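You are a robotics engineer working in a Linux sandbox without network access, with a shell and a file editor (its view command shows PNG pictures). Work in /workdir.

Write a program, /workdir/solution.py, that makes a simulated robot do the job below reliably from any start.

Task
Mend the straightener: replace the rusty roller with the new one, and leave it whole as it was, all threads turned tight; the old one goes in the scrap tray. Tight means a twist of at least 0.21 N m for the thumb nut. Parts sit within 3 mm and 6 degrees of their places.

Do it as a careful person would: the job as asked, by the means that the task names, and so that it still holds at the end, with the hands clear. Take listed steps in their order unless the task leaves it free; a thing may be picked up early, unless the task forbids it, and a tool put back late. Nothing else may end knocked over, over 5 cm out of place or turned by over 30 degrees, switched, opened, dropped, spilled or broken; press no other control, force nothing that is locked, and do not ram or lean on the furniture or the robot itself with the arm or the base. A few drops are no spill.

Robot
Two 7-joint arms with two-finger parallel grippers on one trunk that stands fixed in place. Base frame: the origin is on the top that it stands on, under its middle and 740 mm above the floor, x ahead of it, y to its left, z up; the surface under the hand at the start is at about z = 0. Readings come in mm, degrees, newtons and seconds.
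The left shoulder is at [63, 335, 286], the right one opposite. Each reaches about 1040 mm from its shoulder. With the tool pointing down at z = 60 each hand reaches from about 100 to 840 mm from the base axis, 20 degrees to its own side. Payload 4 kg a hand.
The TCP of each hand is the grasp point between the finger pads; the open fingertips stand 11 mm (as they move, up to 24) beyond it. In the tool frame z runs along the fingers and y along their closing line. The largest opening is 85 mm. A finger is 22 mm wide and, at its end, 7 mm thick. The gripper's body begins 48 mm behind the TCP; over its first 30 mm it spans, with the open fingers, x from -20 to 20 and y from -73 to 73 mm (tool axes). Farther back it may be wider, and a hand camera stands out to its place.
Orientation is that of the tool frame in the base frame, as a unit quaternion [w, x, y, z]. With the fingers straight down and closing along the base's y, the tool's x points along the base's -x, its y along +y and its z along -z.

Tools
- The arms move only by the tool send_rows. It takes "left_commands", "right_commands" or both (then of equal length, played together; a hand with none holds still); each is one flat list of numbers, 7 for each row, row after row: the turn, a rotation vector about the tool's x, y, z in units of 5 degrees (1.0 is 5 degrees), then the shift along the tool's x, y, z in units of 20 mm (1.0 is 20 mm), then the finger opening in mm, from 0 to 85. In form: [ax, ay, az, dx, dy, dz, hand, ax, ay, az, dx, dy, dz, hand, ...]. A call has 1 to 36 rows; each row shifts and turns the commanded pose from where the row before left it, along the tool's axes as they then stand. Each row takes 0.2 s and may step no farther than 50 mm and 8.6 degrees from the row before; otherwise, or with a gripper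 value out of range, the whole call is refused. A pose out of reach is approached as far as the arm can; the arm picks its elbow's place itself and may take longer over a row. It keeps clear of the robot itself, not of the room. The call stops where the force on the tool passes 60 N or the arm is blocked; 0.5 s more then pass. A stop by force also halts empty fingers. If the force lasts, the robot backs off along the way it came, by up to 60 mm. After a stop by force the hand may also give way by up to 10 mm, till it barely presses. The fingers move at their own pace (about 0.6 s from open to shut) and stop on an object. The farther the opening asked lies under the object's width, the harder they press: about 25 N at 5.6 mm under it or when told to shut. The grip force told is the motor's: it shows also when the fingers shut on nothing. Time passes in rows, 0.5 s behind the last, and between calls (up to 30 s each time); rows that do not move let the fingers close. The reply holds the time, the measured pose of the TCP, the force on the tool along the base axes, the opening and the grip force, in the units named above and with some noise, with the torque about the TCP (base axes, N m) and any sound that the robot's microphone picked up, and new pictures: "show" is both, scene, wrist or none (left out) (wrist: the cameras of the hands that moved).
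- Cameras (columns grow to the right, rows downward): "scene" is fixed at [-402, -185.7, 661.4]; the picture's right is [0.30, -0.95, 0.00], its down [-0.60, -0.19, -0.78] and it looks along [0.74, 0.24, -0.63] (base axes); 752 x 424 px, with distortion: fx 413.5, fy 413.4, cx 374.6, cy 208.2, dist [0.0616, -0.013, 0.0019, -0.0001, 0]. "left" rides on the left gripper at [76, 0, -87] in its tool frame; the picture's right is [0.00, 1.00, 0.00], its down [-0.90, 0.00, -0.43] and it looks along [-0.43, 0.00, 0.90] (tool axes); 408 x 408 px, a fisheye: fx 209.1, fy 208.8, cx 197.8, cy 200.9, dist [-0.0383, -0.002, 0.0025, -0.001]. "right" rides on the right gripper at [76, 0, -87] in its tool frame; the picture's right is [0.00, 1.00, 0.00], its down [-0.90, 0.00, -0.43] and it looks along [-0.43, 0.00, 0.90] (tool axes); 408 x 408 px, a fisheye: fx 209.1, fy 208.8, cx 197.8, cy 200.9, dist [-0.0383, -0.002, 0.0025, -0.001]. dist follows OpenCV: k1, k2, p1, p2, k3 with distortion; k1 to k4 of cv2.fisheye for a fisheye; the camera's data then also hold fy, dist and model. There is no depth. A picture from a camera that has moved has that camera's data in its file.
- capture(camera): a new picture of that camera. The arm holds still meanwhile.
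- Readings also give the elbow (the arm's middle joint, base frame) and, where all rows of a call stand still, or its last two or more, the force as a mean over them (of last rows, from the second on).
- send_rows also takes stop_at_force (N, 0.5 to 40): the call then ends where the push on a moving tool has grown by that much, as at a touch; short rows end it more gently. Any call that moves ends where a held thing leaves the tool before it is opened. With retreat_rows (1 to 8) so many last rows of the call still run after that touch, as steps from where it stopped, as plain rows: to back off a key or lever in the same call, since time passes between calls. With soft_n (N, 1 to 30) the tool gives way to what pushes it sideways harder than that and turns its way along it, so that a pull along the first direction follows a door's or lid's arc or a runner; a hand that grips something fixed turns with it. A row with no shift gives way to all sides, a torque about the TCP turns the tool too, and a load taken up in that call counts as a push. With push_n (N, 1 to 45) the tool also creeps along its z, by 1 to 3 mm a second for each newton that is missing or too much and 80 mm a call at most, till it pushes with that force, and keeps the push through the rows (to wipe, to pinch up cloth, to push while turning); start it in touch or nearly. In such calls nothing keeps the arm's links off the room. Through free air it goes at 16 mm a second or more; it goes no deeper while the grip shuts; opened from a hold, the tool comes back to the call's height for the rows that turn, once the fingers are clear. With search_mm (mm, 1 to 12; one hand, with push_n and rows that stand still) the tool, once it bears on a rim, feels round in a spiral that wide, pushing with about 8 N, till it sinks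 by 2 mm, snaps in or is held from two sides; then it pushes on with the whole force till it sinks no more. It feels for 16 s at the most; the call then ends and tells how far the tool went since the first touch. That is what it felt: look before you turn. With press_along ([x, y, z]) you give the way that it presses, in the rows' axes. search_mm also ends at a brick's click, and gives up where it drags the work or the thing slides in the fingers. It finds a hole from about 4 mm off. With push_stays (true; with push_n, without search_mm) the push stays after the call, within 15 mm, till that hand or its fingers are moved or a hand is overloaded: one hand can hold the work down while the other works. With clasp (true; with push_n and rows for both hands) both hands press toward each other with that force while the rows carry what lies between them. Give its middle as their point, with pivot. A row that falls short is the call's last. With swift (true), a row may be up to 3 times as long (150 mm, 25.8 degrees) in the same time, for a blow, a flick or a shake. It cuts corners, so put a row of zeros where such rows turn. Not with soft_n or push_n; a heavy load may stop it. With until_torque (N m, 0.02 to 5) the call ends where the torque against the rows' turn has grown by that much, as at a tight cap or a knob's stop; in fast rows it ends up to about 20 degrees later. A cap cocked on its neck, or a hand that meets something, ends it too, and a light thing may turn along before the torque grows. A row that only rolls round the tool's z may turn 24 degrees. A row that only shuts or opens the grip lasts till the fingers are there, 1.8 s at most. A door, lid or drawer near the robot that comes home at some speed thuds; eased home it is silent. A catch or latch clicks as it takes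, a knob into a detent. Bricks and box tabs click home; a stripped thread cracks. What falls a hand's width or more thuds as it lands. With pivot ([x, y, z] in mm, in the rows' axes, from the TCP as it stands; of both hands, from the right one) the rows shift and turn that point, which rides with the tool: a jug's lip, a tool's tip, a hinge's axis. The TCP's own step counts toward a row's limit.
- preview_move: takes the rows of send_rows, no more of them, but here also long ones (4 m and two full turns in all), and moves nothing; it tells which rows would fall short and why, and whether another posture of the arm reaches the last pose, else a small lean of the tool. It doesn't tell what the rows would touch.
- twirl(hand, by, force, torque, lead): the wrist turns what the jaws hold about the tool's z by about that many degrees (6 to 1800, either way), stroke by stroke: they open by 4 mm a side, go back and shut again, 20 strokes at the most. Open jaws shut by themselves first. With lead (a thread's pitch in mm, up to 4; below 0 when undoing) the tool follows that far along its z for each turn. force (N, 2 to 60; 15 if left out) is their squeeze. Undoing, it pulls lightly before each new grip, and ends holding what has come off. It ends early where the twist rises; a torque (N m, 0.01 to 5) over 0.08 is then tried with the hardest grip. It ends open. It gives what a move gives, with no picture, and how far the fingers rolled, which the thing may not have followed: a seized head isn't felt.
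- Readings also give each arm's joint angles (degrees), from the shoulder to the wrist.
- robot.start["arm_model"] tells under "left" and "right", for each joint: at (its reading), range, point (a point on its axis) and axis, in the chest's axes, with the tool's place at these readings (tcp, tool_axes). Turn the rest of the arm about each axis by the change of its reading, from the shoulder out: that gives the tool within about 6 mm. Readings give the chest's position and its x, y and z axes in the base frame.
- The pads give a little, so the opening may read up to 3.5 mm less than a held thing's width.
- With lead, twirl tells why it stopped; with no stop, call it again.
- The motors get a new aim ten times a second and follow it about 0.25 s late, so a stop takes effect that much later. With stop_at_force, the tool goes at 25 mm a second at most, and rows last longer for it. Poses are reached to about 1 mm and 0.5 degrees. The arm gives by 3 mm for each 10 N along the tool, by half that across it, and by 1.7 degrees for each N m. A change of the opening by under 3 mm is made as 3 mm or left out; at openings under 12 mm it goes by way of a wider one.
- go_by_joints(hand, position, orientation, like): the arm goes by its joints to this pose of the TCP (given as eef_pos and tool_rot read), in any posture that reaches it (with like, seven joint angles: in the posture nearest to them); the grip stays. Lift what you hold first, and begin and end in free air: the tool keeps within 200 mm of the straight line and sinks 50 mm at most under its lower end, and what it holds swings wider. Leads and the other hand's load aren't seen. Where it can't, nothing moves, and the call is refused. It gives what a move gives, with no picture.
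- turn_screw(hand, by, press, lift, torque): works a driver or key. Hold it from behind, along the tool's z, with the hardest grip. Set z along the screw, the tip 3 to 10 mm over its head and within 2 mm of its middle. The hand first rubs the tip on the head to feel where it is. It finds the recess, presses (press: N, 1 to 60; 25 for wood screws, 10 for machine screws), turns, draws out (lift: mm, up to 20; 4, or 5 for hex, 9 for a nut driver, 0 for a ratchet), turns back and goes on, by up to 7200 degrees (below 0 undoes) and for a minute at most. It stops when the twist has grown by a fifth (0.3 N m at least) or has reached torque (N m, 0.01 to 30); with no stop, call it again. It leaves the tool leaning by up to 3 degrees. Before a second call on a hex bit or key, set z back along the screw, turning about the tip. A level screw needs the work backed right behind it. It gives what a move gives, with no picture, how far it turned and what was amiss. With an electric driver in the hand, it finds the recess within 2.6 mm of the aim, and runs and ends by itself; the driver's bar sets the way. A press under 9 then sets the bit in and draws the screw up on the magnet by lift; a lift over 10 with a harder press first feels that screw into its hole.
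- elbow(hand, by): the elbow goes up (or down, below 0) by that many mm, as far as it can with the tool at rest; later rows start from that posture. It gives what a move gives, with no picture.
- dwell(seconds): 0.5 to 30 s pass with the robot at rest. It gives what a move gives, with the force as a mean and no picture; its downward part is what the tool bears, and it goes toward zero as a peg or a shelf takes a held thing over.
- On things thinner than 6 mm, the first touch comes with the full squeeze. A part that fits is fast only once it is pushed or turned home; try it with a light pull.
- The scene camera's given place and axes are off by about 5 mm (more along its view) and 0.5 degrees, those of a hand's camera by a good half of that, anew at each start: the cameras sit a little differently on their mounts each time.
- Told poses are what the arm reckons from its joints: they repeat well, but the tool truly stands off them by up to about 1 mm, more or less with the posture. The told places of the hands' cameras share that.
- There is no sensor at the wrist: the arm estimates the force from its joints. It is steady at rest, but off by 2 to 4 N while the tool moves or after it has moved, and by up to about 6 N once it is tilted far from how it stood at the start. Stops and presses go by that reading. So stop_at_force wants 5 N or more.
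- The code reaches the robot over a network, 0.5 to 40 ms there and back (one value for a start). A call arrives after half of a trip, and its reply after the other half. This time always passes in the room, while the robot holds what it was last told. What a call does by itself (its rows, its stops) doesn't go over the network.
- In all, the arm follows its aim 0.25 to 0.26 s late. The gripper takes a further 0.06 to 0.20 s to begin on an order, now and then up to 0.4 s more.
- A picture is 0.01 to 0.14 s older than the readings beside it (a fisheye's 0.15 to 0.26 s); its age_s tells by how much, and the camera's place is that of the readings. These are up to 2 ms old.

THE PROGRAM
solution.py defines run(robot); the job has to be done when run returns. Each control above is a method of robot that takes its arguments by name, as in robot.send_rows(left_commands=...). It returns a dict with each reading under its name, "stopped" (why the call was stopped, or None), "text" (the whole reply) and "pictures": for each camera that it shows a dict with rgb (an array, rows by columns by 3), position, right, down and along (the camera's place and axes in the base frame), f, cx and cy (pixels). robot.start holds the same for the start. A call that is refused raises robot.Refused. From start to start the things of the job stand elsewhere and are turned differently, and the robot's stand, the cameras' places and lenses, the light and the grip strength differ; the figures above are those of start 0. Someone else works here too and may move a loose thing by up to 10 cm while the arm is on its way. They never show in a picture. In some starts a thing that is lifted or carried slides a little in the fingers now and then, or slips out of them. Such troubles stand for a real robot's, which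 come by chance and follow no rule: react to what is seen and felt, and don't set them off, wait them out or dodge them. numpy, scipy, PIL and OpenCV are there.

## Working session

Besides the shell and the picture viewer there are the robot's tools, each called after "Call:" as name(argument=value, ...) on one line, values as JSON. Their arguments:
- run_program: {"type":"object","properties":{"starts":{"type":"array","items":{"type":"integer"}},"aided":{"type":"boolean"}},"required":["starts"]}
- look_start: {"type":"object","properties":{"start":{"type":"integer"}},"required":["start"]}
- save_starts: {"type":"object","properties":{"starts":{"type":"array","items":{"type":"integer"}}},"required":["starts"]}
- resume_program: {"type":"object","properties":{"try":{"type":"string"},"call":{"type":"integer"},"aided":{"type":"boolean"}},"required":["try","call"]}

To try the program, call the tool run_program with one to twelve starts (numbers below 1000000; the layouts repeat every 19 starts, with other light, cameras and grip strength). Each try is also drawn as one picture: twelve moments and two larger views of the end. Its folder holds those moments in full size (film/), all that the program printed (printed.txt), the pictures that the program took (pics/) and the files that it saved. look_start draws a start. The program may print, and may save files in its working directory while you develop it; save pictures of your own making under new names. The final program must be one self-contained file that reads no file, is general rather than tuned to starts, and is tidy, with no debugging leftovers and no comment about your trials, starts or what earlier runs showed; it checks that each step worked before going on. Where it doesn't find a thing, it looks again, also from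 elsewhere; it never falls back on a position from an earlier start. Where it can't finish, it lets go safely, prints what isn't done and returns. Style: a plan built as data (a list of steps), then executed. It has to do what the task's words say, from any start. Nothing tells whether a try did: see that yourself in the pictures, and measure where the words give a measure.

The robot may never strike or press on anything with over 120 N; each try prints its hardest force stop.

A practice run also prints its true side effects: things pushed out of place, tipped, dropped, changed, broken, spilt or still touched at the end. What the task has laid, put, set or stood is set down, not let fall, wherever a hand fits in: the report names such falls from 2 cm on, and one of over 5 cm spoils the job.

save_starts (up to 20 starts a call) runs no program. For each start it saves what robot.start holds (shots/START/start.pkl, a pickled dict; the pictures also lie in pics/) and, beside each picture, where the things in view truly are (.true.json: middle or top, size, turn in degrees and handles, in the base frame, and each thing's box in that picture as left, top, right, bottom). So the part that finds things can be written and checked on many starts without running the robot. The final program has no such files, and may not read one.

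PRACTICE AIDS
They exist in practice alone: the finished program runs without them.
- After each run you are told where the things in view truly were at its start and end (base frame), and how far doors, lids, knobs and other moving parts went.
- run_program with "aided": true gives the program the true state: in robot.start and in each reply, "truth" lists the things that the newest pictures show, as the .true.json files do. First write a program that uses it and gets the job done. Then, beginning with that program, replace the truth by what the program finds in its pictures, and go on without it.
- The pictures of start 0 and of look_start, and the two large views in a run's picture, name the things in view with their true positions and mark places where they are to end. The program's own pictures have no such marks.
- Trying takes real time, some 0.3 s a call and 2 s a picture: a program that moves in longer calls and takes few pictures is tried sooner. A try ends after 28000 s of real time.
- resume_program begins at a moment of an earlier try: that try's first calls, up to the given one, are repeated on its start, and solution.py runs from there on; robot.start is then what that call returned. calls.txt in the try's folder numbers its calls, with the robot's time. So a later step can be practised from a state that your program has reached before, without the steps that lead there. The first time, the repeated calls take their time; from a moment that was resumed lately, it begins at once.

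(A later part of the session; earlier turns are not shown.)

View /workdir/dev/v.png

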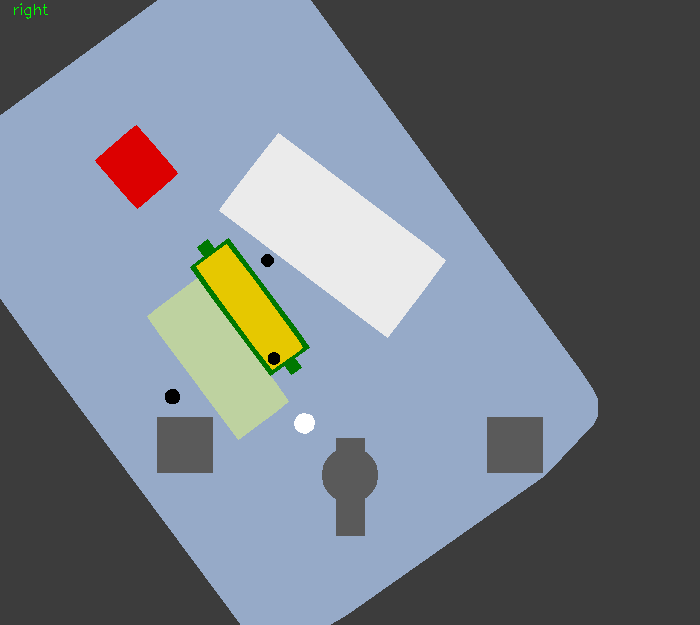

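```bash
cd /workdir/dev && ls && wc -l src/*.py && cat build.sh && cat src/10_geometry.py src/20_things.py
```

```text
a.txt
b.txt
build.sh
c1.py
c2.py
c3.py
cam.py
col.py
debug.py
e.py
e1.py
e2.py
e3.py
e4.py
e5.py
e6.py
ed.py
ev.sh
f1.py
f2.py
f3.py
gm.py
inject.py
kin0.py
lg.sh
m0.png
m12.png
m18.png
m6.png
maps.py
mast.py
mont.py
moved.py
probe.py
shots.py
show.py
sol.py
src
src_before_slips
state.py
stats.py
t.py
t2.py
truth.py
v.png
v1.py
v2.png
viz.py
x1.py
x2.py
xlib.py
  180 src/10_geometry.py
  174 src/20_things.py
   82 src/25_arm.py
  221 src/30_vision.py
  144 src/40_finding.py
  124 src/50_hand.py
  233 src/60_bench.py
  651 src/70_job.py
 1809 total
#!/bin/sh
# build.sh out [extra]
cd /workdir/dev; python3 - "$@" <<'P'
import sys,glob
open(sys.argv[1],'w').write('\n\n'.join(open(f).read() for f in sorted(glob.glob('src/*.py'))+sys.argv[2:]))
P
"""Mend the strap straightener: swap its rusty roller for the new one.

The job is the list PLAN at the end of this file. Things are found by fitting
their outlines to the pictures, moves are tried first against a model of the
bench, and each step is checked by sight or touch before the next begins.
Lengths are in mm, angles in degrees, and a pose is a 4 x 4 matrix.
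"""
import itertools
from dataclasses import dataclass
from functools import cached_property, lru_cache

import cv2
import numpy as np
from scipy.spatial.transform import Rotation


class Trouble(Exception):
    """Something did not work out; another attempt may."""


# ---------------------------------------------------------------- geometry

X, Y, Z = np.eye(3)
norm = np.linalg.norm


def wrap(degrees):
    return (degrees + 180.0) % 360.0 - 180.0


def unit(vectors):
    return vectors / (norm(vectors, axis=-1, keepdims=True) + 1e-12)


def pose(position=(0, 0, 0), rotation=np.eye(3)):
    result = np.eye(4)
    result[:3, :3], result[:3, 3] = rotation, position
    return result


def shift(x=0.0, y=0.0, z=0.0):
    return pose((x, y, z))


def turn(axis, degrees):
    x, y, z = axis
    cross = np.array([[0, -z, y], [z, 0, -x], [-y, x, 0]])
    angle = np.radians(degrees)
    return pose(rotation=np.eye(3) + np.sin(angle) * cross + (1 - np.cos(angle)) * cross @ cross)


def motion(six):
    """The pose for a shift and a rotation vector."""
    return pose(six[:3], Rotation.from_rotvec(six[3:6], degrees=True).as_matrix())


def inverse(place):
    return pose(-place[:3, :3].T @ place[:3, 3], place[:3, :3].T)


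def apply(place, points):
    return np.asarray(points, float) @ place[:3, :3].T + place[:3, 3]


def nudged(place, six):
    """The pose shifted along, and turned in place about, the base axes."""
    return pose(place[:3, 3] + six[:3], motion(six)[:3, :3] @ place[:3, :3])


def rotation_between(start, end):
    """The rotation vector from one pose to the other, in the first one's axes."""
    return Rotation.from_matrix(start[:3, :3].T @ end[:3, :3]).as_rotvec(degrees=True)


def straight_line(start, end, step, step_angle):
    """Evenly spaced poses that follow start and finish with end."""
    way, rotation = end[:3, 3] - start[:3, 3], rotation_between(start, end)
    count = int(np.ceil(max(norm(way) / step, norm(rotation) / step_angle, 1)))
    return [pose(way * share) @ start @ motion([0, 0, 0, *rotation * share])
            for share in np.arange(1, count + 1) / count]


def bearing(vector):
    return np.degrees(np.arctan2(vector[1], vector[0]))


def slope(axis):
    """The angle between an axis and straight up."""
    return np.degrees(np.arccos(np.clip(axis[2], -1, 1)))


def apart(one, other):
    """The horizontal distance between two poses."""
    return norm(one[:2, 3] - other[:2, 3])


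def grid(*ranges):
    return np.stack(np.meshgrid(*ranges, indexing="ij"), -1).reshape(-1, len(ranges)).astype(float)


def rosette(*rings):
    """Level offsets: none, then so many round each ring of (radius, count)."""
    return [0 * X] + [apply(turn(Z, 360 * number / count), radius * X)
                      for radius, count in rings for number in range(count)]


def spread(half, step):
    return np.linspace(-half, half, int(np.ceil(2 * half / step)) + 1)


class Body:
    """A union of boxes and cylinders: poses, half sizes and corner radii."""

    def __init__(self, poses=(), sizes=()):
        self.poses = np.reshape(poses, (-1, 4, 4)).astype(float)
        self.sizes = np.reshape(sizes, (-1, 4)).astype(float)

    def __add__(self, other):
        return Body(np.concatenate([self.poses, other.poses]), np.concatenate([self.sizes, other.sizes]))

    def at(self, place):
        return Body(place @ self.poses, self.sizes)

    def distances(self, points):
        """Signed distances, a row for each solid and a column for each point."""
        local = (points[None] - self.poses[:, None, :3, 3]) @ self.poses[:, :3, :3]
        x, y, z = np.moveaxis(np.abs(local) - self.sizes[:, None, :3], -1, 0)
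        radius = self.sizes[:, 3:]

        def corner(a, b):
            return np.sqrt(np.maximum(a, 0) ** 2 + np.maximum(b, 0) ** 2) + np.minimum(np.maximum(a, b), 0)

        return corner(corner(x + radius, y + radius) - radius, z)

    def distance(self, points, limit=60.0):
        """Each point's signed distance from the body, up to a limit."""
        middle = points.mean(0, keepdims=True)
        near = self.distances(middle)[:, 0] < norm(points - middle, axis=1).max() + limit
        return Body(self.poses[near], self.sizes[near]).distances(points).min(0, initial=limit)

    def hides(self, points, eye):
        """Which of the points the body hides from the eye."""
        rays, length = unit(eye - points), norm(eye - points, axis=1)
        along = np.full(len(points), 1.0)
        hidden = np.zeros(len(points), bool)
        live = np.arange(len(points))
        while len(live):
            room = self.distance(points[live] + rays[live] * along[live, None])
            hidden[live] = room < -0.3
            along[live] += np.maximum(room, 1.0 + 0.03 * along[live])
            live = live[~hidden[live] & (along[live] < length[live] - 25)]
        return hidden

    def skin(self, step):
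        """Points on the surface, about a step apart."""
        points = []
        for place, (*half, radius) in zip(self.poses, self.sizes):
            cells = grid(*(spread(h, step) for h in half))
            cells = cells[(np.abs(cells) > np.array(half) - 1e-6).any(1)]
            if radius:
                cells[:, :2] = unit(cells[:, :2]) * np.abs(cells[:, :2]).max(1, keepdims=True)
            points.append(apply(place, cells))
        return np.vstack(points)


def box(*ranges):
    low, high = np.sort(ranges, axis=1).T
    return Body(pose((low + high) / 2), [*(high - low) / 2, 0])


def post(radius, low, high, x=0.0, y=0.0):
    return Body(shift(x, y, (low + high) / 2), [radius, radius, (high - low) / 2, radius])


def rod(start, end, radius):
    """A cylinder round a line, which overhangs both ends by most of its radius."""
    way = np.subtract(end, start, dtype=float)
    side = unit(np.cross(way, [0.3, 0.9, 0.1]))
    place = pose(start + way / 2, np.column_stack([side, np.cross(unit(way), side), unit(way)]))
    return Body(place, [radius, radius, norm(way) / 2 + 0.8 * radius, radius])
# ---------------------------------------------------------------- the things

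def circle(radius, lobe_depth=0.0):
    angles = np.linspace(0, 2 * np.pi, 64 if lobe_depth else int(2 * radius) + 10, endpoint=False)
    radii = radius - lobe_depth * np.sin(4 * angles) ** 2
    return np.column_stack([radii * np.cos(angles), radii * np.sin(angles)])


def rectangle(half_x, half_y, step):
    corners = np.array([(1, 1), (-1, 1), (-1, -1), (1, -1), (1, 1)]) * (half_x, half_y)
    return np.vstack([np.linspace(a, b, int(norm(b - a) / step), endpoint=False)
                      for a, b in zip(corners, corners[1:])])


def rim(polygon, height, facing, crease=False):
    """Edge samples round a polygon: point, tangent and the normals of the two faces.

    An edge counts as seen where only one of its faces looks at the camera.
    A crease is seen wherever its flat face does.
    """
    points = np.column_stack([polygon, np.full(len(polygon), height)])
    following = np.roll(points, -1, 0)
    tangents = unit(following - points)
    flat, side = np.tile(facing * Z, (len(points), 1)), np.cross(tangents, Z)
    return np.stack([(points + following) / 2, tangents, flat, 0.01 * side - flat if crease else side], 1)


def prism(polygon, low, high):
    """Edge samples of a prism: both rims and the convex upright edges."""
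    top = rim(polygon, high, 1)
    upright = [((*corner, z), Z, before, after)
               for corner, before, after in zip(polygon, np.roll(top[:, 3], 1, 0), top[:, 3])
               if np.cross(before, after)[2] > 1e-6 for z in np.arange(low + 2, high - 1, 3.5)]
    return np.vstack([top, rim(polygon, low, -1), np.reshape(upright, (-1, 4, 3))])


def bore(radius, height, facing=1, centre=(0, 0), crease=True):
    return rim(circle(radius)[::-1] + centre, height, facing, crease)


# Grips for a thing on its side or head, by their tilt: a point of the pads
# (across, and back from the tips) meets its axis at a share of its height.
STEEP_GRIPS = {90: (0, 8, 0.7), 135: (11, 0, 0.96), 180: (0, 0, 0.96)}


@dataclass(eq=False)
class Kind:
    """A sort of thing, with its origin in the middle of its foot."""
    body: Body
    edges: np.ndarray
    colour: str
    height: float
    width: float = 0.0          # between the fingers
    hold: tuple = (0.0, 0.0)    # the heights between which the pads bear
    squeeze: float = 8.0        # how far under its width the jaws are sent
    depth: float = 0.0          # how far it goes down over its pin or stud
    lean: float = 45.0          # how far the fingers may lean against its axis
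    lift: float = 42.0          # how far the hand stands off before and after
    tumbles: tuple = ()         # the slopes of its axis at which it can lie after a fall
    brass_foot: float = -1.0    # up to this height it is yellow
    least_fit: float = 0.45     # how well its outline has to fit a picture from close by

    @cached_property
    def skin(self):
        return self.body.skin(5.0 if self.height < 32 else 10.0)

    @property
    def opening(self):
        return round(self.width + 14 if self.width > 20 else 36)

    def resting(self, angle):
        """Its pose when it lies on the origin with its axis at this slope."""
        place = turn(Y, angle) @ shift(z=-self.height / 2)
        return shift(z=-apply(place, self.edges[:, 0])[:, 2].min()) @ place

    @cached_property
    def attitudes(self):
        """The poses in which it can lie on the origin."""
        return [turn(Z, yaw) @ self.resting(angle) for angle in (0, *self.tumbles)
                for yaw in (range(0, 360, 20) if angle % 180 else [0])]

    def grip(self, tilt):
        """The thing's pose in the tool frame when the fingers lean so far against its axis."""
        if abs(tilt) in STEEP_GRIPS:
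            across, back, share = STEEP_GRIPS[abs(tilt)]
            on_pad = shift(across * np.sign(tilt), 0, finger_reach(self.width) - back)
            return on_pad @ inverse(pointing_down(share * self.height * Z, 0, tilt))
        tips = self.hold[0] + 11 * abs(np.sin(np.radians(tilt)))
        middle = (tips + self.hold[1]) / 2
        beyond = (middle - tips) / np.cos(np.radians(tilt)) - finger_reach(self.width)
        return inverse(pointing_down(middle * Z, 0, tilt) @ shift(z=beyond))


def ring(radius, hole, height, colour, tips, **handling):
    deep = height > hole
    edges = np.vstack([prism(circle(radius - 0.2), 0.4, height - 0.4),
                       bore(hole, height, crease=deep), bore(hole, 0, -1, crease=deep)])
    return Kind(post(radius, 0, height), edges, colour, height, 2 * radius, (tips, height), **handling)


# Places and heights in the straightener's frame: origin on the bench, x along it.
PINS = ((-37, -22), (37, -22), (-74, 22), (0, 22), (74, 22))
STUDS = ((-112, -22), (112, -22))
BASE_TOP, ROLLER_TOP, PLATE_SEAT, PLATE_TOP, WASHER_TOP = 20.0, 50.0, 59.5, 67.5, 72.5
PIN_TOP, STUD_TOP = 68.0, 83.0
THREAD_PITCH, THREAD_LENGTH = 1.25, 8.5
TRAY_FLOOR = 4.0

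WASHER = ring(12.0, 5.3, 5.0, "black", tips=0.8, depth=STUD_TOP - PLATE_TOP, lean=8)
COLLAR = ring(13.0, 6.3, 9.0, "yellow", tips=1.5, depth=PIN_TOP - ROLLER_TOP, lean=15)
NEW_ROLLER, RUSTY_ROLLER = (ring(20.0, 6.3, 30.0, colour, tips=9.0, depth=PIN_TOP - BASE_TOP, lean=90, lift=70, tumbles=(90,))
                            for colour in ("steel", "rust"))
NUT = Kind(post(10, 0, 14) + post(14.8, 14, 24),
           np.vstack([prism(circle(10), 0, 14), prism(circle(16.5, 2.0), 14, 24), bore(4.2, 0, -1)]),
           "black", 24.0, 32.5, (9.0, 24.0), depth=THREAD_LENGTH, lean=180, tumbles=(68, 90, 180), brass_foot=13.0)
PLATE = Kind(box((-128, 128), (-38, 38), (0, 8)) + box((-30, 30), (-7, 7), (8, 34)),
             np.vstack([prism(rectangle(128, 38, 4), 0, 8)]
                       + [bore(7.0, 8, centre=pin, crease=False) for pin in PINS]),
             "yellow", 34.0, 14.0, (12.0, 34.0), squeeze=14.0, depth=STUD_TOP - PLATE_SEAT, lean=15, lift=46, least_fit=0.8)
TRAY = Kind(sum((box((57.5 * side, 63.5 * side), (-50, 50), (1, 34)) + box((-60, 60), (47.5 * side, 53.5 * side), (1, 34))
                 for side in (-1, 1)), box((-63.5, 63.5), (-53.5, 53.5), (1, TRAY_FLOOR))),
            np.vstack([rim(rectangle(63.5, 53.5, 5), 34, 1), rim(rectangle(63.5, 53.5, 5), 1, -1)]), "red", 35.0)

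SHEET = shift(0, -96, 0) @ turn(X, 63) @ shift(0, 148, 0)
LEAFLET = Kind(box((-210, 210), (-148, 148), (-12, 0)).at(SHEET)
               + box((-210, 210), (-30, 97), (0, 110)) + box((-210, 210), (20, 70), (110, 210)),
               rim(rectangle(210, 148, 10), 0, 1, crease=True) @ SHEET[:3, :3].T
               + np.outer([1, 0, 0, 0], SHEET[:3, 3]), "paper", 265.0)

FRAME = sum([post(5.5, 0, PIN_TOP, *pin) for pin in PINS]
            + [post(9, 0, PLATE_SEAT, *stud) + post(4, 0, STUD_TOP, *stud) for stud in STUDS],
            box((-135, 135), (-48, 48), (0, BASE_TOP)) + box((-158, 158), (-12, 12), (0, 7)))
MAST = (post(55, -20, 95) + box((-120, 74), (-28, 28), (85, 118))
        + rod((0, 0, 112), (-200, 0, 800), 22) + box((-290, -130), (-90, 90), (760, 900))
        + box((5, 115), (275, 385), (-20, 3)) + box((5, 115), (-385, -275), (-20, 3)))


@dataclass(eq=False)
class Thing:
    """One thing on the bench, and what is known of it."""
    name: str
    kind: Kind
    place: np.ndarray = None    # where it was last seen or left
    seat: np.ndarray = None     # its place in the straightener
    seated: bool = False
    lost: bool = True
    fallen: bool = False        # it may lie on anything, any way up

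    def found_at(self, place):
        self.place, self.lost, self.fallen = place, False, False
        if self.seat is not None and apart(place, self.seat) < 6 and slope(place[:3, 2]) < 4:
            self.seated = abs(place[2, 3] - self.seat[2, 3]) < (THREAD_LENGTH + 3 if self.kind is NUT else 2)
        if self.seated:
            self.place = self.seat


def finger_reach(opening):
    """How far the fingertips stand beyond the TCP."""
    return np.sqrt(57.15 ** 2 - (opening / 2 - 5.3) ** 2) - 33.0


@lru_cache(maxsize=None)
def gripper(opening):
    """The hand in the tool frame: its body, and points on its fingers and on the rest."""
    tip, inner, span = finger_reach(opening), opening / 2, 63 + opening / 8.5
    fingers = Body()
    rest = (box((-18, 18), (-span, span), (-90, -48)) + post(39, -142, -68) + post(37, -230, -142)
            + box((35, 70), (-45, 45), (-163, -140))
            + box((-14, 14), (-14, 14), (-28, 0)).at(shift(76, 0, -87) @ turn(Y, -25.5)))
    for side in (-1, 1):
        fingers += box((-11, 11), (side * inner, side * (inner + 7.5)), (tip - 38, tip))
        fingers += box((-6, 6), (side * inner, side * (inner + 13)), (tip - 38, tip - 12))
        rest += box((-17, 17), (side * inner, side * (inner + 31)), (tip - 72, tip - 36))
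    return fingers + rest, fingers.skin(6.0), rest.skin(15.0)
```

```bash
cd /workdir/dev && cat src/25_arm.py src/30_vision.py
```

```text
# ---------------------------------------------------------------- kinematics

def pointing_down(position, azimuth, tilt=0.0):
    """A tool pose with the camera on the side of the azimuth; a tilt swings the fingers that way."""
    return pose(position) @ turn(Z, azimuth) @ turn(X, 180) @ turn(Y, tilt)


def way_out(tool):
    """The way in which the tool draws back: straight up if it is nearly upright, else along its fingers."""
    return Z if slope(-tool[:3, 2]) < 12 else -tool[:3, 2]


def backed_off(tool, distance):
    return pose(distance * way_out(tool)) @ tool


def turned(tool, axis, degrees):
    """The tool carried round the upright line through a place."""
    return pose(axis[:3, 3]) @ turn(Z, degrees) @ pose(-axis[:3, 3]) @ tool


def turning(tool, axis, degrees):
    """The steps of such a turn, slow enough for the wrist to make it without swinging the elbow."""
    count = int(np.ceil(abs(degrees) / 8.0))
    return [turned(tool, axis, degrees * done / count) for done in range(1, count + 1)]


class Arm:
    """The joints of one arm."""

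    def __init__(self, start, side):
        model = start["arm_model"][side]
        chest = pose(start["chest position"], np.transpose(start["chest axes"]))
        self.rest, self.limits = np.array(model["at"]), np.array(model["range"])
        self.points = apply(chest, model["point"])
        self.axes = unit(np.array(model["axis"]) @ chest[:3, :3].T)
        self.tool = chest @ pose(model["tcp"], Rotation.from_matrix(np.transpose(model["tool_axes"])).as_matrix())
        self.foot = self.points[0] * (1, 1, 0)
        self.column = post(51, -20, 335, *self.foot[:2])

    def posture(self, joints):
        """A point on each joint's axis, those axes, and the pose of the tool."""
        moved, points, axes = np.eye(4), [], []
        for point, axis, angle in zip(self.points, self.axes, joints - self.rest):
            points.append(moved[:3, :3] @ point + moved[:3, 3])
            axes.append(moved[:3, :3] @ axis)
            step = turn(axis, angle)
            step[:3, 3] = point - step[:3, :3] @ point
            moved = moved @ step
        return np.array(points), np.array(axes), moved @ self.tool

    def solve(self, tool):
        """The joint angles that reach this tool pose with the elbow up, or None."""
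        wrist = apply(tool @ inverse(self.tool), self.points[5])
        if not 200 < norm((wrist - self.foot)[:2]) or norm(wrist - self.points[1]) > 745:
            return None
        joints = np.array([bearing(wrist - self.foot) * self.axes[0, 2], 30, 0, 100, 0, 50, 0])
        _, axes, reached = self.posture(joints)
        joints[6] = bearing([reached[:3, 0] @ tool[:3, 0], np.cross(reached[:3, 0], tool[:3, 0]) @ axes[6]])
        free = [0, 1, 3, 4, 5, 6]
        for _ in range(15):
            points, axes, reached = self.posture(joints)
            error = np.concatenate([(tool - reached)[:3, 3] / 300,
                                    reached[:3, :3] @ np.radians(rotation_between(reached, tool))])
            if norm(error) < 2e-3:
                joints = wrap(joints)
                within = (joints > self.limits[:, 0] + 5) & (joints < self.limits[:, 1] - 5)
                return joints if within.all() and joints[3] > 16 else None
            jacobian = np.hstack([np.cross(axes, reached[:3, 3] - points) / 300, axes])[free]
            step = np.linalg.solve(jacobian @ jacobian.T + 1e-3 * np.eye(6), jacobian @ error)
            joints[free] += np.degrees(step * min(1, 0.5 / np.abs(step).max()))
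        return None

    def links(self, joints):
        """Points along the upper arm and the forearm."""
        shoulder, elbow, wrist = self.posture(joints)[0][[1, 3, 5]]
        return np.vstack([np.linspace(shoulder, elbow, 12)[4:], np.linspace(elbow, wrist, 9)])

    def body(self, joints, opening):
        points, _, tool = self.posture(joints)
        return (self.column + rod(points[1], points[3], 52) + rod(points[3], points[5], 48)
                + rod(points[5], points[6], 40) + gripper(round(opening))[0].at(tool))
# ---------------------------------------------------------------- vision

# Colours as log(red / green) and log(blue / green) against the bench's, with their spreads.
COLOURS = {
    "bench": ((0.0, 0.0), (0.11, 0.11)),
    "black": ((0.14, -0.13), (0.22, 0.28)),
    "steel": ((0.08, -0.13), (0.18, 0.25)),
    "paper": ((0.16, -0.18), (0.12, 0.13)),
    "yellow": ((0.32, -1.05), (0.28, 0.7)),
    "rust": ((0.6, -0.5), (0.38, 0.35)),
    "red": ((0.82, -0.2), (0.48, 0.3)),
}


def likeness(colour, chroma):
    middle, width = COLOURS[colour]
    square = (((chroma - middle) / width) ** 2).sum(-1)
    return np.float32(1 / (1 + square * square * square))


class Picture:
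    """One camera picture, with the pose of the camera and the bench's colour in it."""

    def __init__(self, data, bench, correction, robot):
        self.lens, self.robot = data, robot
        self.told = pose(data["position"], np.column_stack([data["right"], data["down"], data["along"]]))
        self.camera = self.told @ correction
        self.rgb = cv2.GaussianBlur(np.asarray(data["rgb"], np.float32), (0, 0), 0.9)
        self.bench = self.bluest_ahead() if bench is None else bench

    @property
    def eye(self):
        return self.camera[:3, 3]

    def project(self, points):
        x, y, z = np.moveaxis((points - self.eye) @ self.camera[:3, :3], -1, 0)
        k = self.lens.get("dist", np.zeros(5))
        if self.lens.get("model") == "fisheye":
            off_axis = np.sqrt(x * x + y * y) + 1e-9
            angle = np.minimum(np.arctan2(off_axis, z), 1.5)
            scale = angle * np.polyval([*k[::-1], 1], angle * angle) / off_axis
            u, v = x * scale, y * scale
        else:
            a, b = np.clip([x / np.maximum(z, 1e-3), y / np.maximum(z, 1e-3)], -1.3, 1.3)
            square = a * a + b * b
            scale = np.polyval([k[4], k[1], k[0], 1], np.minimum(square, 1.7))
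            u = a * scale + 2 * k[2] * a * b + k[3] * (square + 2 * a * a)
            v = b * scale + 2 * k[3] * a * b + k[2] * (square + 2 * b * b)
        return np.stack([self.lens["cx"] + self.lens["f"] * u,
                         self.lens["cy"] + self.lens.get("fy", self.lens["f"]) * v], -1)

    def scale(self, points):
        """About how many pixels a mm takes up at the points."""
        return self.lens["f"] / norm(points - self.eye, axis=-1)

    @staticmethod
    def sample(image, pixels, interpolation=cv2.INTER_LINEAR):
        count = pixels.size // 2
        block = np.zeros((count // 256 + 1, 256, 2), np.float32)
        block.reshape(-1, 2)[:count] = pixels.reshape(-1, 2)
        values = cv2.remap(image, block, None, interpolation)
        return values.reshape(len(block) * 256, -1)[:count].reshape(pixels.shape[:-1] + image.shape[2:])

    def at(self, image, points):
        return self.sample(image, self.project(points))

    @cached_property
    def field(self):
        """1 inside the field of view, 0 outside."""
        rows, columns = np.indices(self.rgb.shape[:2])
        inside = np.zeros(self.rgb.shape[:2], np.float32)
        inside[3:-3, 3:-3] = 1
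        if self.lens.get("model") == "fisheye":
            inside *= np.hypot(columns - self.lens["cx"], rows - self.lens["cy"]) < 1.03 * self.lens["f"]
        return inside

    @cached_property
    def clear(self):
        """1 where the picture shows something other than the robot, else 0."""
        clear = self.field.copy()
        for place, size in zip(self.robot.poses, self.robot.sizes):
            points = Body(place, size).skin(40.0)
            points = points[unit(points - self.eye) @ self.camera[:3, 2] > 0.4]
            if len(points) > 2 and norm(points - self.eye, axis=1).min() > 25:
                cv2.fillConvexPoly(clear, cv2.convexHull(self.project(points).round().astype(np.int32)), 0)
        return clear

    @cached_property
    def chroma(self):
        logs = np.log(self.rgb + 4)
        return logs[..., ::2] - logs[..., 1:2]

    def bluest_ahead(self):
        """The colour of the bluest part of what lies before the robot, which is the bench."""
        points = grid(np.arange(100, 700, 15), spread(350, 15), [0])
        colours = self.at(self.chroma, points[self.at(self.clear, points) > 0.99])
        blueness = colours @ (-1, 1)
        return np.median(colours[blueness > np.percentile(blueness, 90) - 0.17], 0)

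    def likeness(self, colour):
        """Near 1 where the picture has this colour, else near 0. "print" stands for sharp detail."""
        if colour == "print":
            return cv2.dilate(np.float32(norm(self.edge_directions, axis=-1) > 0.8), np.ones((9, 9)))
        return likeness(colour, self.chroma - self.bench)

    @cached_property
    def gradients(self):
        """Colour gradients along the columns and the rows, in units of the grain."""
        across = cv2.Scharr(self.rgb, cv2.CV_32F, 1, 0)
        down = cv2.Scharr(self.rgb, cv2.CV_32F, 0, 1)
        grain = np.sqrt(np.percentile((across ** 2 + down ** 2).sum(-1)[self.field > 0], 35)) + 4
        return across / grain, down / grain

    @cached_property
    def edge_directions(self):
        """Cosine and sine of twice the edges' direction, fading where there is no edge."""
        across, down = self.gradients
        xx, yy, xy = (across ** 2).sum(-1), (down ** 2).sum(-1), (across * down).sum(-1)
        return np.dstack([xx - yy, 2 * xy]) * (self.field / (xx + yy + 4))[..., None]

    def shows(self, points, blockers=Body()):
        """Which points are in the field of view and not behind the robot or the blockers."""
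        shown = self.at(self.field, points) > 0.99
        shown[shown] = ~(blockers + self.robot).hides(points[shown], self.eye)
        return shown


class Outline:
    """The part of a thing's outline that a picture should show, were the thing at this place."""

    def __init__(self, picture, kind, place, blockers=Body()):
        points, _, face, other_face = np.moveaxis(kind.edges, 1, 0)
        sight = apply(inverse(place), picture.eye) - points
        edges = kind.edges[(face * sight).sum(1) * (other_face * sight).sum(1) < 0]
        shown = picture.shows(apply(place, edges[:, 0]), blockers + kind.body.at(place))
        self.picture, self.place, self.share = picture, place, shown.sum() / max(len(shown), 1)
        self.points, tangents, face, other_face = np.moveaxis(edges[shown], 1, 0)
        self.pixels, ahead, outside = picture.project(apply(place, [
            self.points, self.points + 0.3 * tangents, self.points + 0.3 * unit(face + other_face)]))
        normals = unit(ahead - self.pixels)[:, ::-1] * (1, -1)
        self.normals = normals * np.sign((normals * (outside - self.pixels)).sum(1, keepdims=True))

    def best_shift(self, shifts):
        """The shift at which the picture's edges best run along the outline, and how well they do."""
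        if self.share < 0.2:
            return shifts[0], 0.0
        u, v = self.normals.T
        found = self.picture.at(self.picture.edge_directions, apply(self.place, self.points) + shifts[:, None])
        scores = (found * np.column_stack([u * u - v * v, 2 * u * v])).sum(-1).mean(1)
        return shifts[scores.argmax()], scores.max() * min(1.0, self.share + 0.4)

    def edge_offsets(self, reach):
        """How many pixels outward the picture's edge lies at each point, and how clear it is (0 to 1)."""
        steps = np.arange(-reach - 0.5, reach + 0.75, 0.5)
        pixels = self.pixels[:, None] + steps[:, None] * self.normals[:, None]
        across, down = (Picture.sample(image, pixels, cv2.INTER_CUBIC) for image in self.picture.gradients)
        u, v = self.normals.T[..., None, None]
        steep, askew = norm(across * u + down * v, axis=-1), norm(across * v - down * u, axis=-1)
        before, middle, after = steep[:, :-2], steep[:, 1:-1], steep[:, 2:]
        peaks = np.maximum(middle - askew[:, 1:-1], 0) * (middle >= before) * (middle > after)
        best = np.arange(len(peaks)), (np.sqrt(peaks) * np.exp(-0.5 * (steps[1:-1] / reach) ** 2)).argmax(1)
        bend = np.maximum(2 * middle - before - after, 1e-6)
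        fine = np.clip(0.25 * (after - before) / bend, -0.25, 0.25)
        return steps[1:-1][best[1]] + fine[best], peaks[best] ** 4 / (peaks[best] ** 4 + 4)

    def quality(self):
        """The share of the outline that lies on an edge of the picture."""
        if self.share < 0.2:
            return 0.0
        offsets, clearness = self.edge_offsets(2.5)
        return float(np.mean(clearness / (1 + (offsets / 1.3) ** 4))) * min(1.0, self.share + 0.55)


def fit_outlines(kind, pictures, places_for, freedom, blockers=Body(), reaches=(4, 3, 2)):
    """The values for which places_for(values), one place a picture, lays the outline on the edges.

    freedom tells for each value how far it is expected to stray from zero.
    One more value takes up the swelling of bright things by blur.
    """
    freedom = np.append(freedom, 0.3)
    free = np.flatnonzero(freedom)
    values = np.zeros(len(freedom))
    for reach in reaches:
        outlines = [Outline(picture, kind, place, blockers)
                    for picture, place in zip(pictures, places_for(values[:-1]))]
        offsets, clearness = np.hstack([outline.edge_offsets(reach) for outline in outlines])

        def outward(trial):
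            return trial[-1] + np.concatenate([
                ((line.picture.project(apply(place, line.points)) - line.pixels) * line.normals).sum(1)
                for line, place in zip(outlines, places_for(trial[:-1]))])

        now = outward(values)
        slopes = np.column_stack([(outward(values + 0.01 * row) - now) / 0.01 for row in np.eye(len(values))[free]])
        stiffness = 1 / freedom[free] ** 2
        step = np.zeros(len(free))
        for scale in (reach, reach / 2, reach / 3, reach / 3):
            weights = clearness / (1 + ((offsets - now - slopes @ step) / scale) ** 2) ** 2
            step = np.linalg.solve(slopes.T * weights @ slopes + np.diag(stiffness),
                                   slopes.T @ (weights * (offsets - now)) - stiffness * values[free])
        values[free] += step
    return values[:-1]


def refine(kind, pictures, place, blockers=Body(), freedom=(5, 5, 0, 0, 0, 20), reaches=(4, 3, 2)):
    """A better place for a thing that is roughly known, and the quality of the fit."""
    values = fit_outlines(kind, pictures, lambda six: [nudged(place, six)] * len(pictures),
                          freedom, blockers, reaches)
    place = nudged(place, values)
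    outlines = [Outline(picture, kind, place, blockers) for picture in pictures]
    return place, np.average([line.quality() for line in outlines], weights=[line.share + 1e-6 for line in outlines])


def colour_match(kind, picture, place, blockers=Body()):
    """How well the picture has the thing's colour where the thing would be."""
    points = np.random.default_rng(0).permutation(kind.skin)[:400]
    points = points[picture.shows(apply(place, points), blockers + kind.body.at(place))]
    chroma = picture.at(picture.chroma, apply(place, 0.75 * points + kind.height / 8 * Z)) - picture.bench
    brass = points[:, 2] < kind.brass_foot
    return sum(part.mean() * likeness(colour, np.median(chroma[part], 0))
               for colour, part in ((kind.colour, ~brass), ("yellow", brass)) if part.sum() > 4)
```

```bash
cd /workdir/dev && cat src/40_finding.py src/50_hand.py
```

```text
# ---------------------------------------------------------------- finding things

CELL = 8.0
MAP_AXES = np.arange(-400, 1300, CELL), np.arange(-1000, 1000, CELL)
MAP_SHAPE = tuple(map(len, MAP_AXES))
MAP = grid(*MAP_AXES, [0])


def from_above(pictures, colour, height):
    """A map of one level: 1 where the pictures have this colour, -1 where another, 0 where unseen."""
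    total, count = np.zeros(len(MAP), np.float32), np.zeros(len(MAP), np.float32)
    for picture in pictures:
        pixels = picture.project(MAP + height * Z)
        seen = picture.sample(picture.clear, pixels)
        total += seen * (2 * picture.sample(picture.likeness(colour), pixels) - 1)
        count += seen
    return (total / np.maximum(count, 1)).reshape(MAP_SHAPE)


def match_pattern(pictures, pattern, level):
    """The place at which a pattern of (colour, weight, points) best fits the pictures."""
    yaws = np.arange(0, 360, 5)
    scores = np.zeros((len(yaws), *MAP_SHAPE), np.float32)
    for colour, weight, points in pattern:
        for height in set(points[:, 2]):
            layer = from_above(pictures, colour, level + height) * weight / len(points)
            for score, yaw in zip(scores, yaws):
                for offset in apply(turn(Z, yaw), points[points[:, 2] == height]):
                    score += np.roll(layer, -np.round(offset[:2] / CELL).astype(int), (0, 1))
    best_yaw, cell = divmod(scores.argmax(), len(MAP))
    return pose(MAP[cell] + level * Z) @ turn(Z, yaws[best_yaw])


def flat_pattern(colour, half_x, half_y, height):
    around = rectangle(half_x + 16, half_y + 16, 25)
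    return [(colour, 1.0, grid(spread(half_x - 6, 25), spread(half_y - 6, 25), [height])),
            (colour, -0.5, np.column_stack([around, np.full(len(around), height)]))]


PATTERNS = {
    PLATE: flat_pattern("yellow", 128, 38, 6),
    TRAY: flat_pattern("red", 65, 55, 20),
    LEAFLET: [("paper", 1.0, apply(SHEET, grid(spread(200, 40), [-136, -50, 50, 136], [0]))),
              ("paper", -0.3, apply(SHEET, grid([-238, -222, 222, 238], [-136, -50, 50], [0]))),
              ("print", 0.7, apply(SHEET, grid(spread(160, 40), [-100, -50, 50, 120], [0]))),
              ("bench", 0.6, grid(spread(200, 50), [-110, -125], [0]))],
}


def surest(findings):
    return max(findings, key=lambda finding: finding[1])


def find_large(kind, pictures, level, blockers=Body()):
    """Where the plate, the tray or the leaflet most likely is, and how sure that is (0 to 1)."""
    guess = match_pattern(pictures, PATTERNS[kind], level)
    place, _ = refine(kind, pictures, guess, blockers, (5, 5, 0, 0, 0, 3), (6, 5, 3))
    own = [refine(kind, [picture], place, blockers, (4, 4, 4, 0, 0, 1), (6, 3, 2)) for picture in pictures]
    return place, max(quality * colour_match(kind, picture, fitted, blockers)
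                      for picture, (fitted, quality) in zip(pictures, own))


def find_askew(kind, pictures, place, blockers):
    """How a thing lies that may lean on something at about this place, and how sure that is (0 to 1)."""
    reaches = (12, 9, 6, 4, 3, 2) if kind is PLATE else (5, 4, 3, 2)
    return surest(refine(kind, pictures, shift(z=rise) @ place, blockers, (8, 8, 15, 20, 20, 20), reaches)
                  for rise in np.array([-1, 0, 1, 2]) * kind.height / 2)


def bench_outline(pictures, level):
    """The convex polygon round the robot's feet and what is seen of the bench."""
    seen = np.uint8(np.max([from_above([picture], "bench", level) for picture in pictures], 0) > 0.3)
    seen = cv2.morphologyEx(seen, cv2.MORPH_OPEN, np.ones((5, 5)))
    _, labels = cv2.connectedComponents(cv2.dilate(seen, np.ones((13, 13))))
    main = labels == np.bincount(labels[seen > 0], minlength=1).argmax()
    points = np.vstack([MAP[(main & (seen > 0)).ravel(), :2], [(-60, 0), (0, -390), (0, 390)]])
    return cv2.convexHull(np.float32(points))[:, 0].astype(float)


def depth_inside(polygon, points):
    """How far each point lies inside a convex polygon, seen from above."""
    inward = unit(np.roll(polygon, -1, 0) - polygon)[:, ::-1] * (-1, 1)
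    return (points[:, :2] @ inward.T - (polygon * inward).sum(1)).min(1)


def find_near(kind, picture, place, blockers, reach=12.0):
    """Where a thing is that should be within reach of this place, and how sure that is (0 to 1)."""
    shifts = grid(spread(reach, 1.5), spread(reach, 1.5), [0])
    found = []
    for spin in (0, 15, 30) if kind is NUT else (0,):
        guess = place @ turn(Z, spin)
        offset, _ = Outline(picture, kind, guess, blockers).best_shift(shifts)
        found.append(refine(kind, [picture], pose(offset) @ guess, blockers, reaches=(3, 2, 2)))
    place, quality = surest(found)
    return place, quality * (0.6 + 0.4 * colour_match(kind, picture, place, blockers))


def can_lie(kind, place, blockers, level):
    """Whether there is room for the thing at this place, and something under its middle."""
    points = apply(place, kind.skin)
    under = np.array([[*points.mean(0)[:2], points[:, 2].min() - 2.5]])
    borne = under[0, 2] < level or blockers.distance(under)[0] < 0
    return borne and blockers.distance(0.7 * points + 0.3 * points.mean(0)).min() > 0


def guesses_in(picture, kind, places, blockers, level):
    """The few best matches of a thing's outline, for each way up, within 20 mm of any of these places."""
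    places = np.reshape(places, (-1, 4, 4))
    middles = places[:, :3] @ (0, 0, kind.height / 2, 1)
    detail = picture.at(picture.likeness("print") * picture.clear,
                        middles[:, None] + grid([-14, 0, 14], [-14, 0, 14], [0]))
    large_enough = picture.scale(middles) * kind.width > np.where(places[:, 2, 2] > 0.99, 9, 17)
    shifts = grid(spread(20, 2.5), spread(20, 2.5), [0])
    matches = {}
    for place in places[large_enough & (detail.max(1) > 0.5)]:
        offset, score = Outline(picture, kind, place, blockers).best_shift(shifts)
        guess = pose(offset) @ place
        if score > 0.3 and can_lie(kind, guess, blockers, level):
            score *= Outline(picture, kind, guess, blockers).share
            matches.setdefault(round(slope(place[:3, 2])), []).append((guess, score))
    for group in matches.values():
        yield from (guess for guess, _ in sorted(group, key=lambda match: -match[1])[:4])


def judge(kind, pictures, guess, blockers):
    """Where near the guess the pictures show a small part, and how sure they are together (0 to 1)."""
    scales = np.array([picture.scale(guess[:3, 3]) for picture in pictures])
    slacks = 4 + 5 / scales
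    found = [find_near(kind, picture, guess, blockers, slack) for picture, slack in zip(pictures, slacks)]
    sures, strays = np.transpose([(sure, apart(place, guess)) for place, sure in found])
    shares = np.array([Outline(picture, kind, guess, blockers).share for picture in pictures])
    weights = (scales * shares) ** 2
    votes = weights * sures / (1 + (strays / slacks) ** 6) / (weights.sum() + (4 / kind.width) ** 2)
    return found[votes.argmax()][0], votes.sum() * min(1.0, shares.max() + 0.2)


def find_small(kind, pictures, guesses, blockers):
    """The best of these guesses at a small part's place, and how sure it is (0 to 1)."""
    best = None, 0.0
    for guess in guesses:
        best = surest([best, judge(kind, pictures, guess, blockers)])
        if best[1] > 0.8:
            break
    return best
# ---------------------------------------------------------------- the hands

class Hand:
    """One arm with its gripper: what it was last told, what it reads and what it holds."""

    def __init__(self, robot, side, readings):
        self.robot, self.side, self.readings = robot, side, readings
        self.arm = Arm(robot.start, side)
        self.aim = self.commanded = self.tool
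        self.opening = 85.0
        self.held, self.grip = None, None   # a thing, and its pose in the tool frame
        self.parked = False

    def read(self, name):
        return np.array(self.readings[f"{self.side}_{name}"], float)

    @property
    def tool(self):
        return pose(self.read("eef_pos"), Rotation.from_quat(np.roll(self.read("tool_rot"), -1)).as_matrix())

    @property
    def gap(self):
        return float(self.read("finger_gap"))

    @property
    def twist(self):
        """The clockwise twist, seen from above, that the tool exerts (N m, with an unknown offset)."""
        return self.read("ft_torque")[2]

    @property
    def joints(self):
        return self.read("joint angles")

    @property
    def body(self):
        return self.arm.body(self.joints, self.gap)

    def note(self, reply, aim):
        """Take in the reply to a move towards this aim; return why it stopped, if it did."""
        self.readings.update(reply)
        short = any("out of reach" in key for key in reply)
        self.aim = aim
        if reply["stopped"] or short:
            self.aim = self.commanded = self.tool
        if self.held:
            self.held.place = self.tool @ self.grip
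            if self.gap < self.held.kind.width - 5.5 or "left the tool" in str(reply["stopped"]):
                thing, self.held = self.held, None
                thing.seated, thing.lost, thing.fallen = False, True, True
                raise Trouble(f"the {thing.name} slipped out of the fingers")
        if short and norm(self.tool[:3, 3] - aim[:3, 3]) > 5:
            raise Trouble(f"the {self.side} arm fell short of its aim")
        return reply["stopped"]

    def row_to(self, target):
        """The next row. The robot takes whole tenths of a mm, so each row makes up for the last one's rounding."""
        six = np.round([*(inverse(self.commanded) @ target)[:3, 3], *rotation_between(self.commanded, target)], 1)
        self.commanded = self.commanded @ motion(six)
        return [*six[3:] / 5, *six[:3] / 20, self.opening]

    def follow(self, steps, **limits):
        """Play steps, each a tool pose or an opening; return whether one of the limits ended them."""
        for first in range(0, len(steps), 36):
            rows, aim = [], self.aim
            for step in steps[first:first + 36]:
                if np.ndim(step) == 0:
                    self.opening, step = float(step), aim
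                rows += self.row_to(step)
                aim = step
            commands = {f"{self.side}_commands": np.round(rows, 5).tolist()}
            stopped = self.note(self.robot.send_rows(**commands, **limits), aim)
            if stopped and not limits:
                raise Trouble(f"the {self.side} arm was {stopped}")
            if stopped:
                return True
        return False

    def move(self, target):
        if not np.allclose(target, self.aim, atol=0.002):
            self.follow(straight_line(self.aim, target, 30, 8))

    def set_opening(self, opening):
        if opening != self.opening:
            self.follow([opening])

    def let_go(self, kind):
        self.follow([kind.opening, *straight_line(self.aim, backed_off(self.aim, kind.lift), 15, 2)])

    def feel(self, target, force, beyond=0.0, slow=4.0):
        """Go down to the target and so far beyond it, or till something pushes back.

        The last stretch is slow. Returns how far short of the target the touch came, or None.
        """
        above = (self.aim - target)[:3, 3] @ way_out(target)
        self.move(backed_off(target, above))
        near = backed_off(target, min(slow, above))
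        steps = straight_line(self.aim, near, 5, 2) + straight_line(near, backed_off(target, -beyond), 1.8, 2)
        stopped = self.follow(steps, stop_at_force=force)
        short = (self.tool - target)[:3, 3] @ way_out(target)
        if not stopped and short + beyond < 3:
            return None
        self.aim = self.commanded = backed_off(target, short)
        return short

    def swing(self, target, joints, splits=3):
        """Go to the target by the joints and end in this posture, in shorter legs if the robot refuses."""
        orientation = np.roll(Rotation.from_matrix(target[:3, :3]).as_quat(), 1)
        try:
            reply = self.robot.go_by_joints(hand=self.side, position=target[:3, 3].tolist(),
                                            orientation=orientation.tolist(), like=joints.tolist())
        except self.robot.Refused:
            if splits:
                halfway = (self.joints + joints) / 2
                self.swing(self.arm.posture(halfway)[2], halfway, splits - 1)
                self.swing(target, joints, splits - 1)
            else:
                self.move(target)
        else:
            self.commanded = target
            if self.note(reply, target):
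                raise Trouble(f"the {self.side} arm was {reply['stopped']}")

    def rest(self, seconds=0.5):
        self.note(self.robot.dwell(seconds=seconds), self.aim)
```

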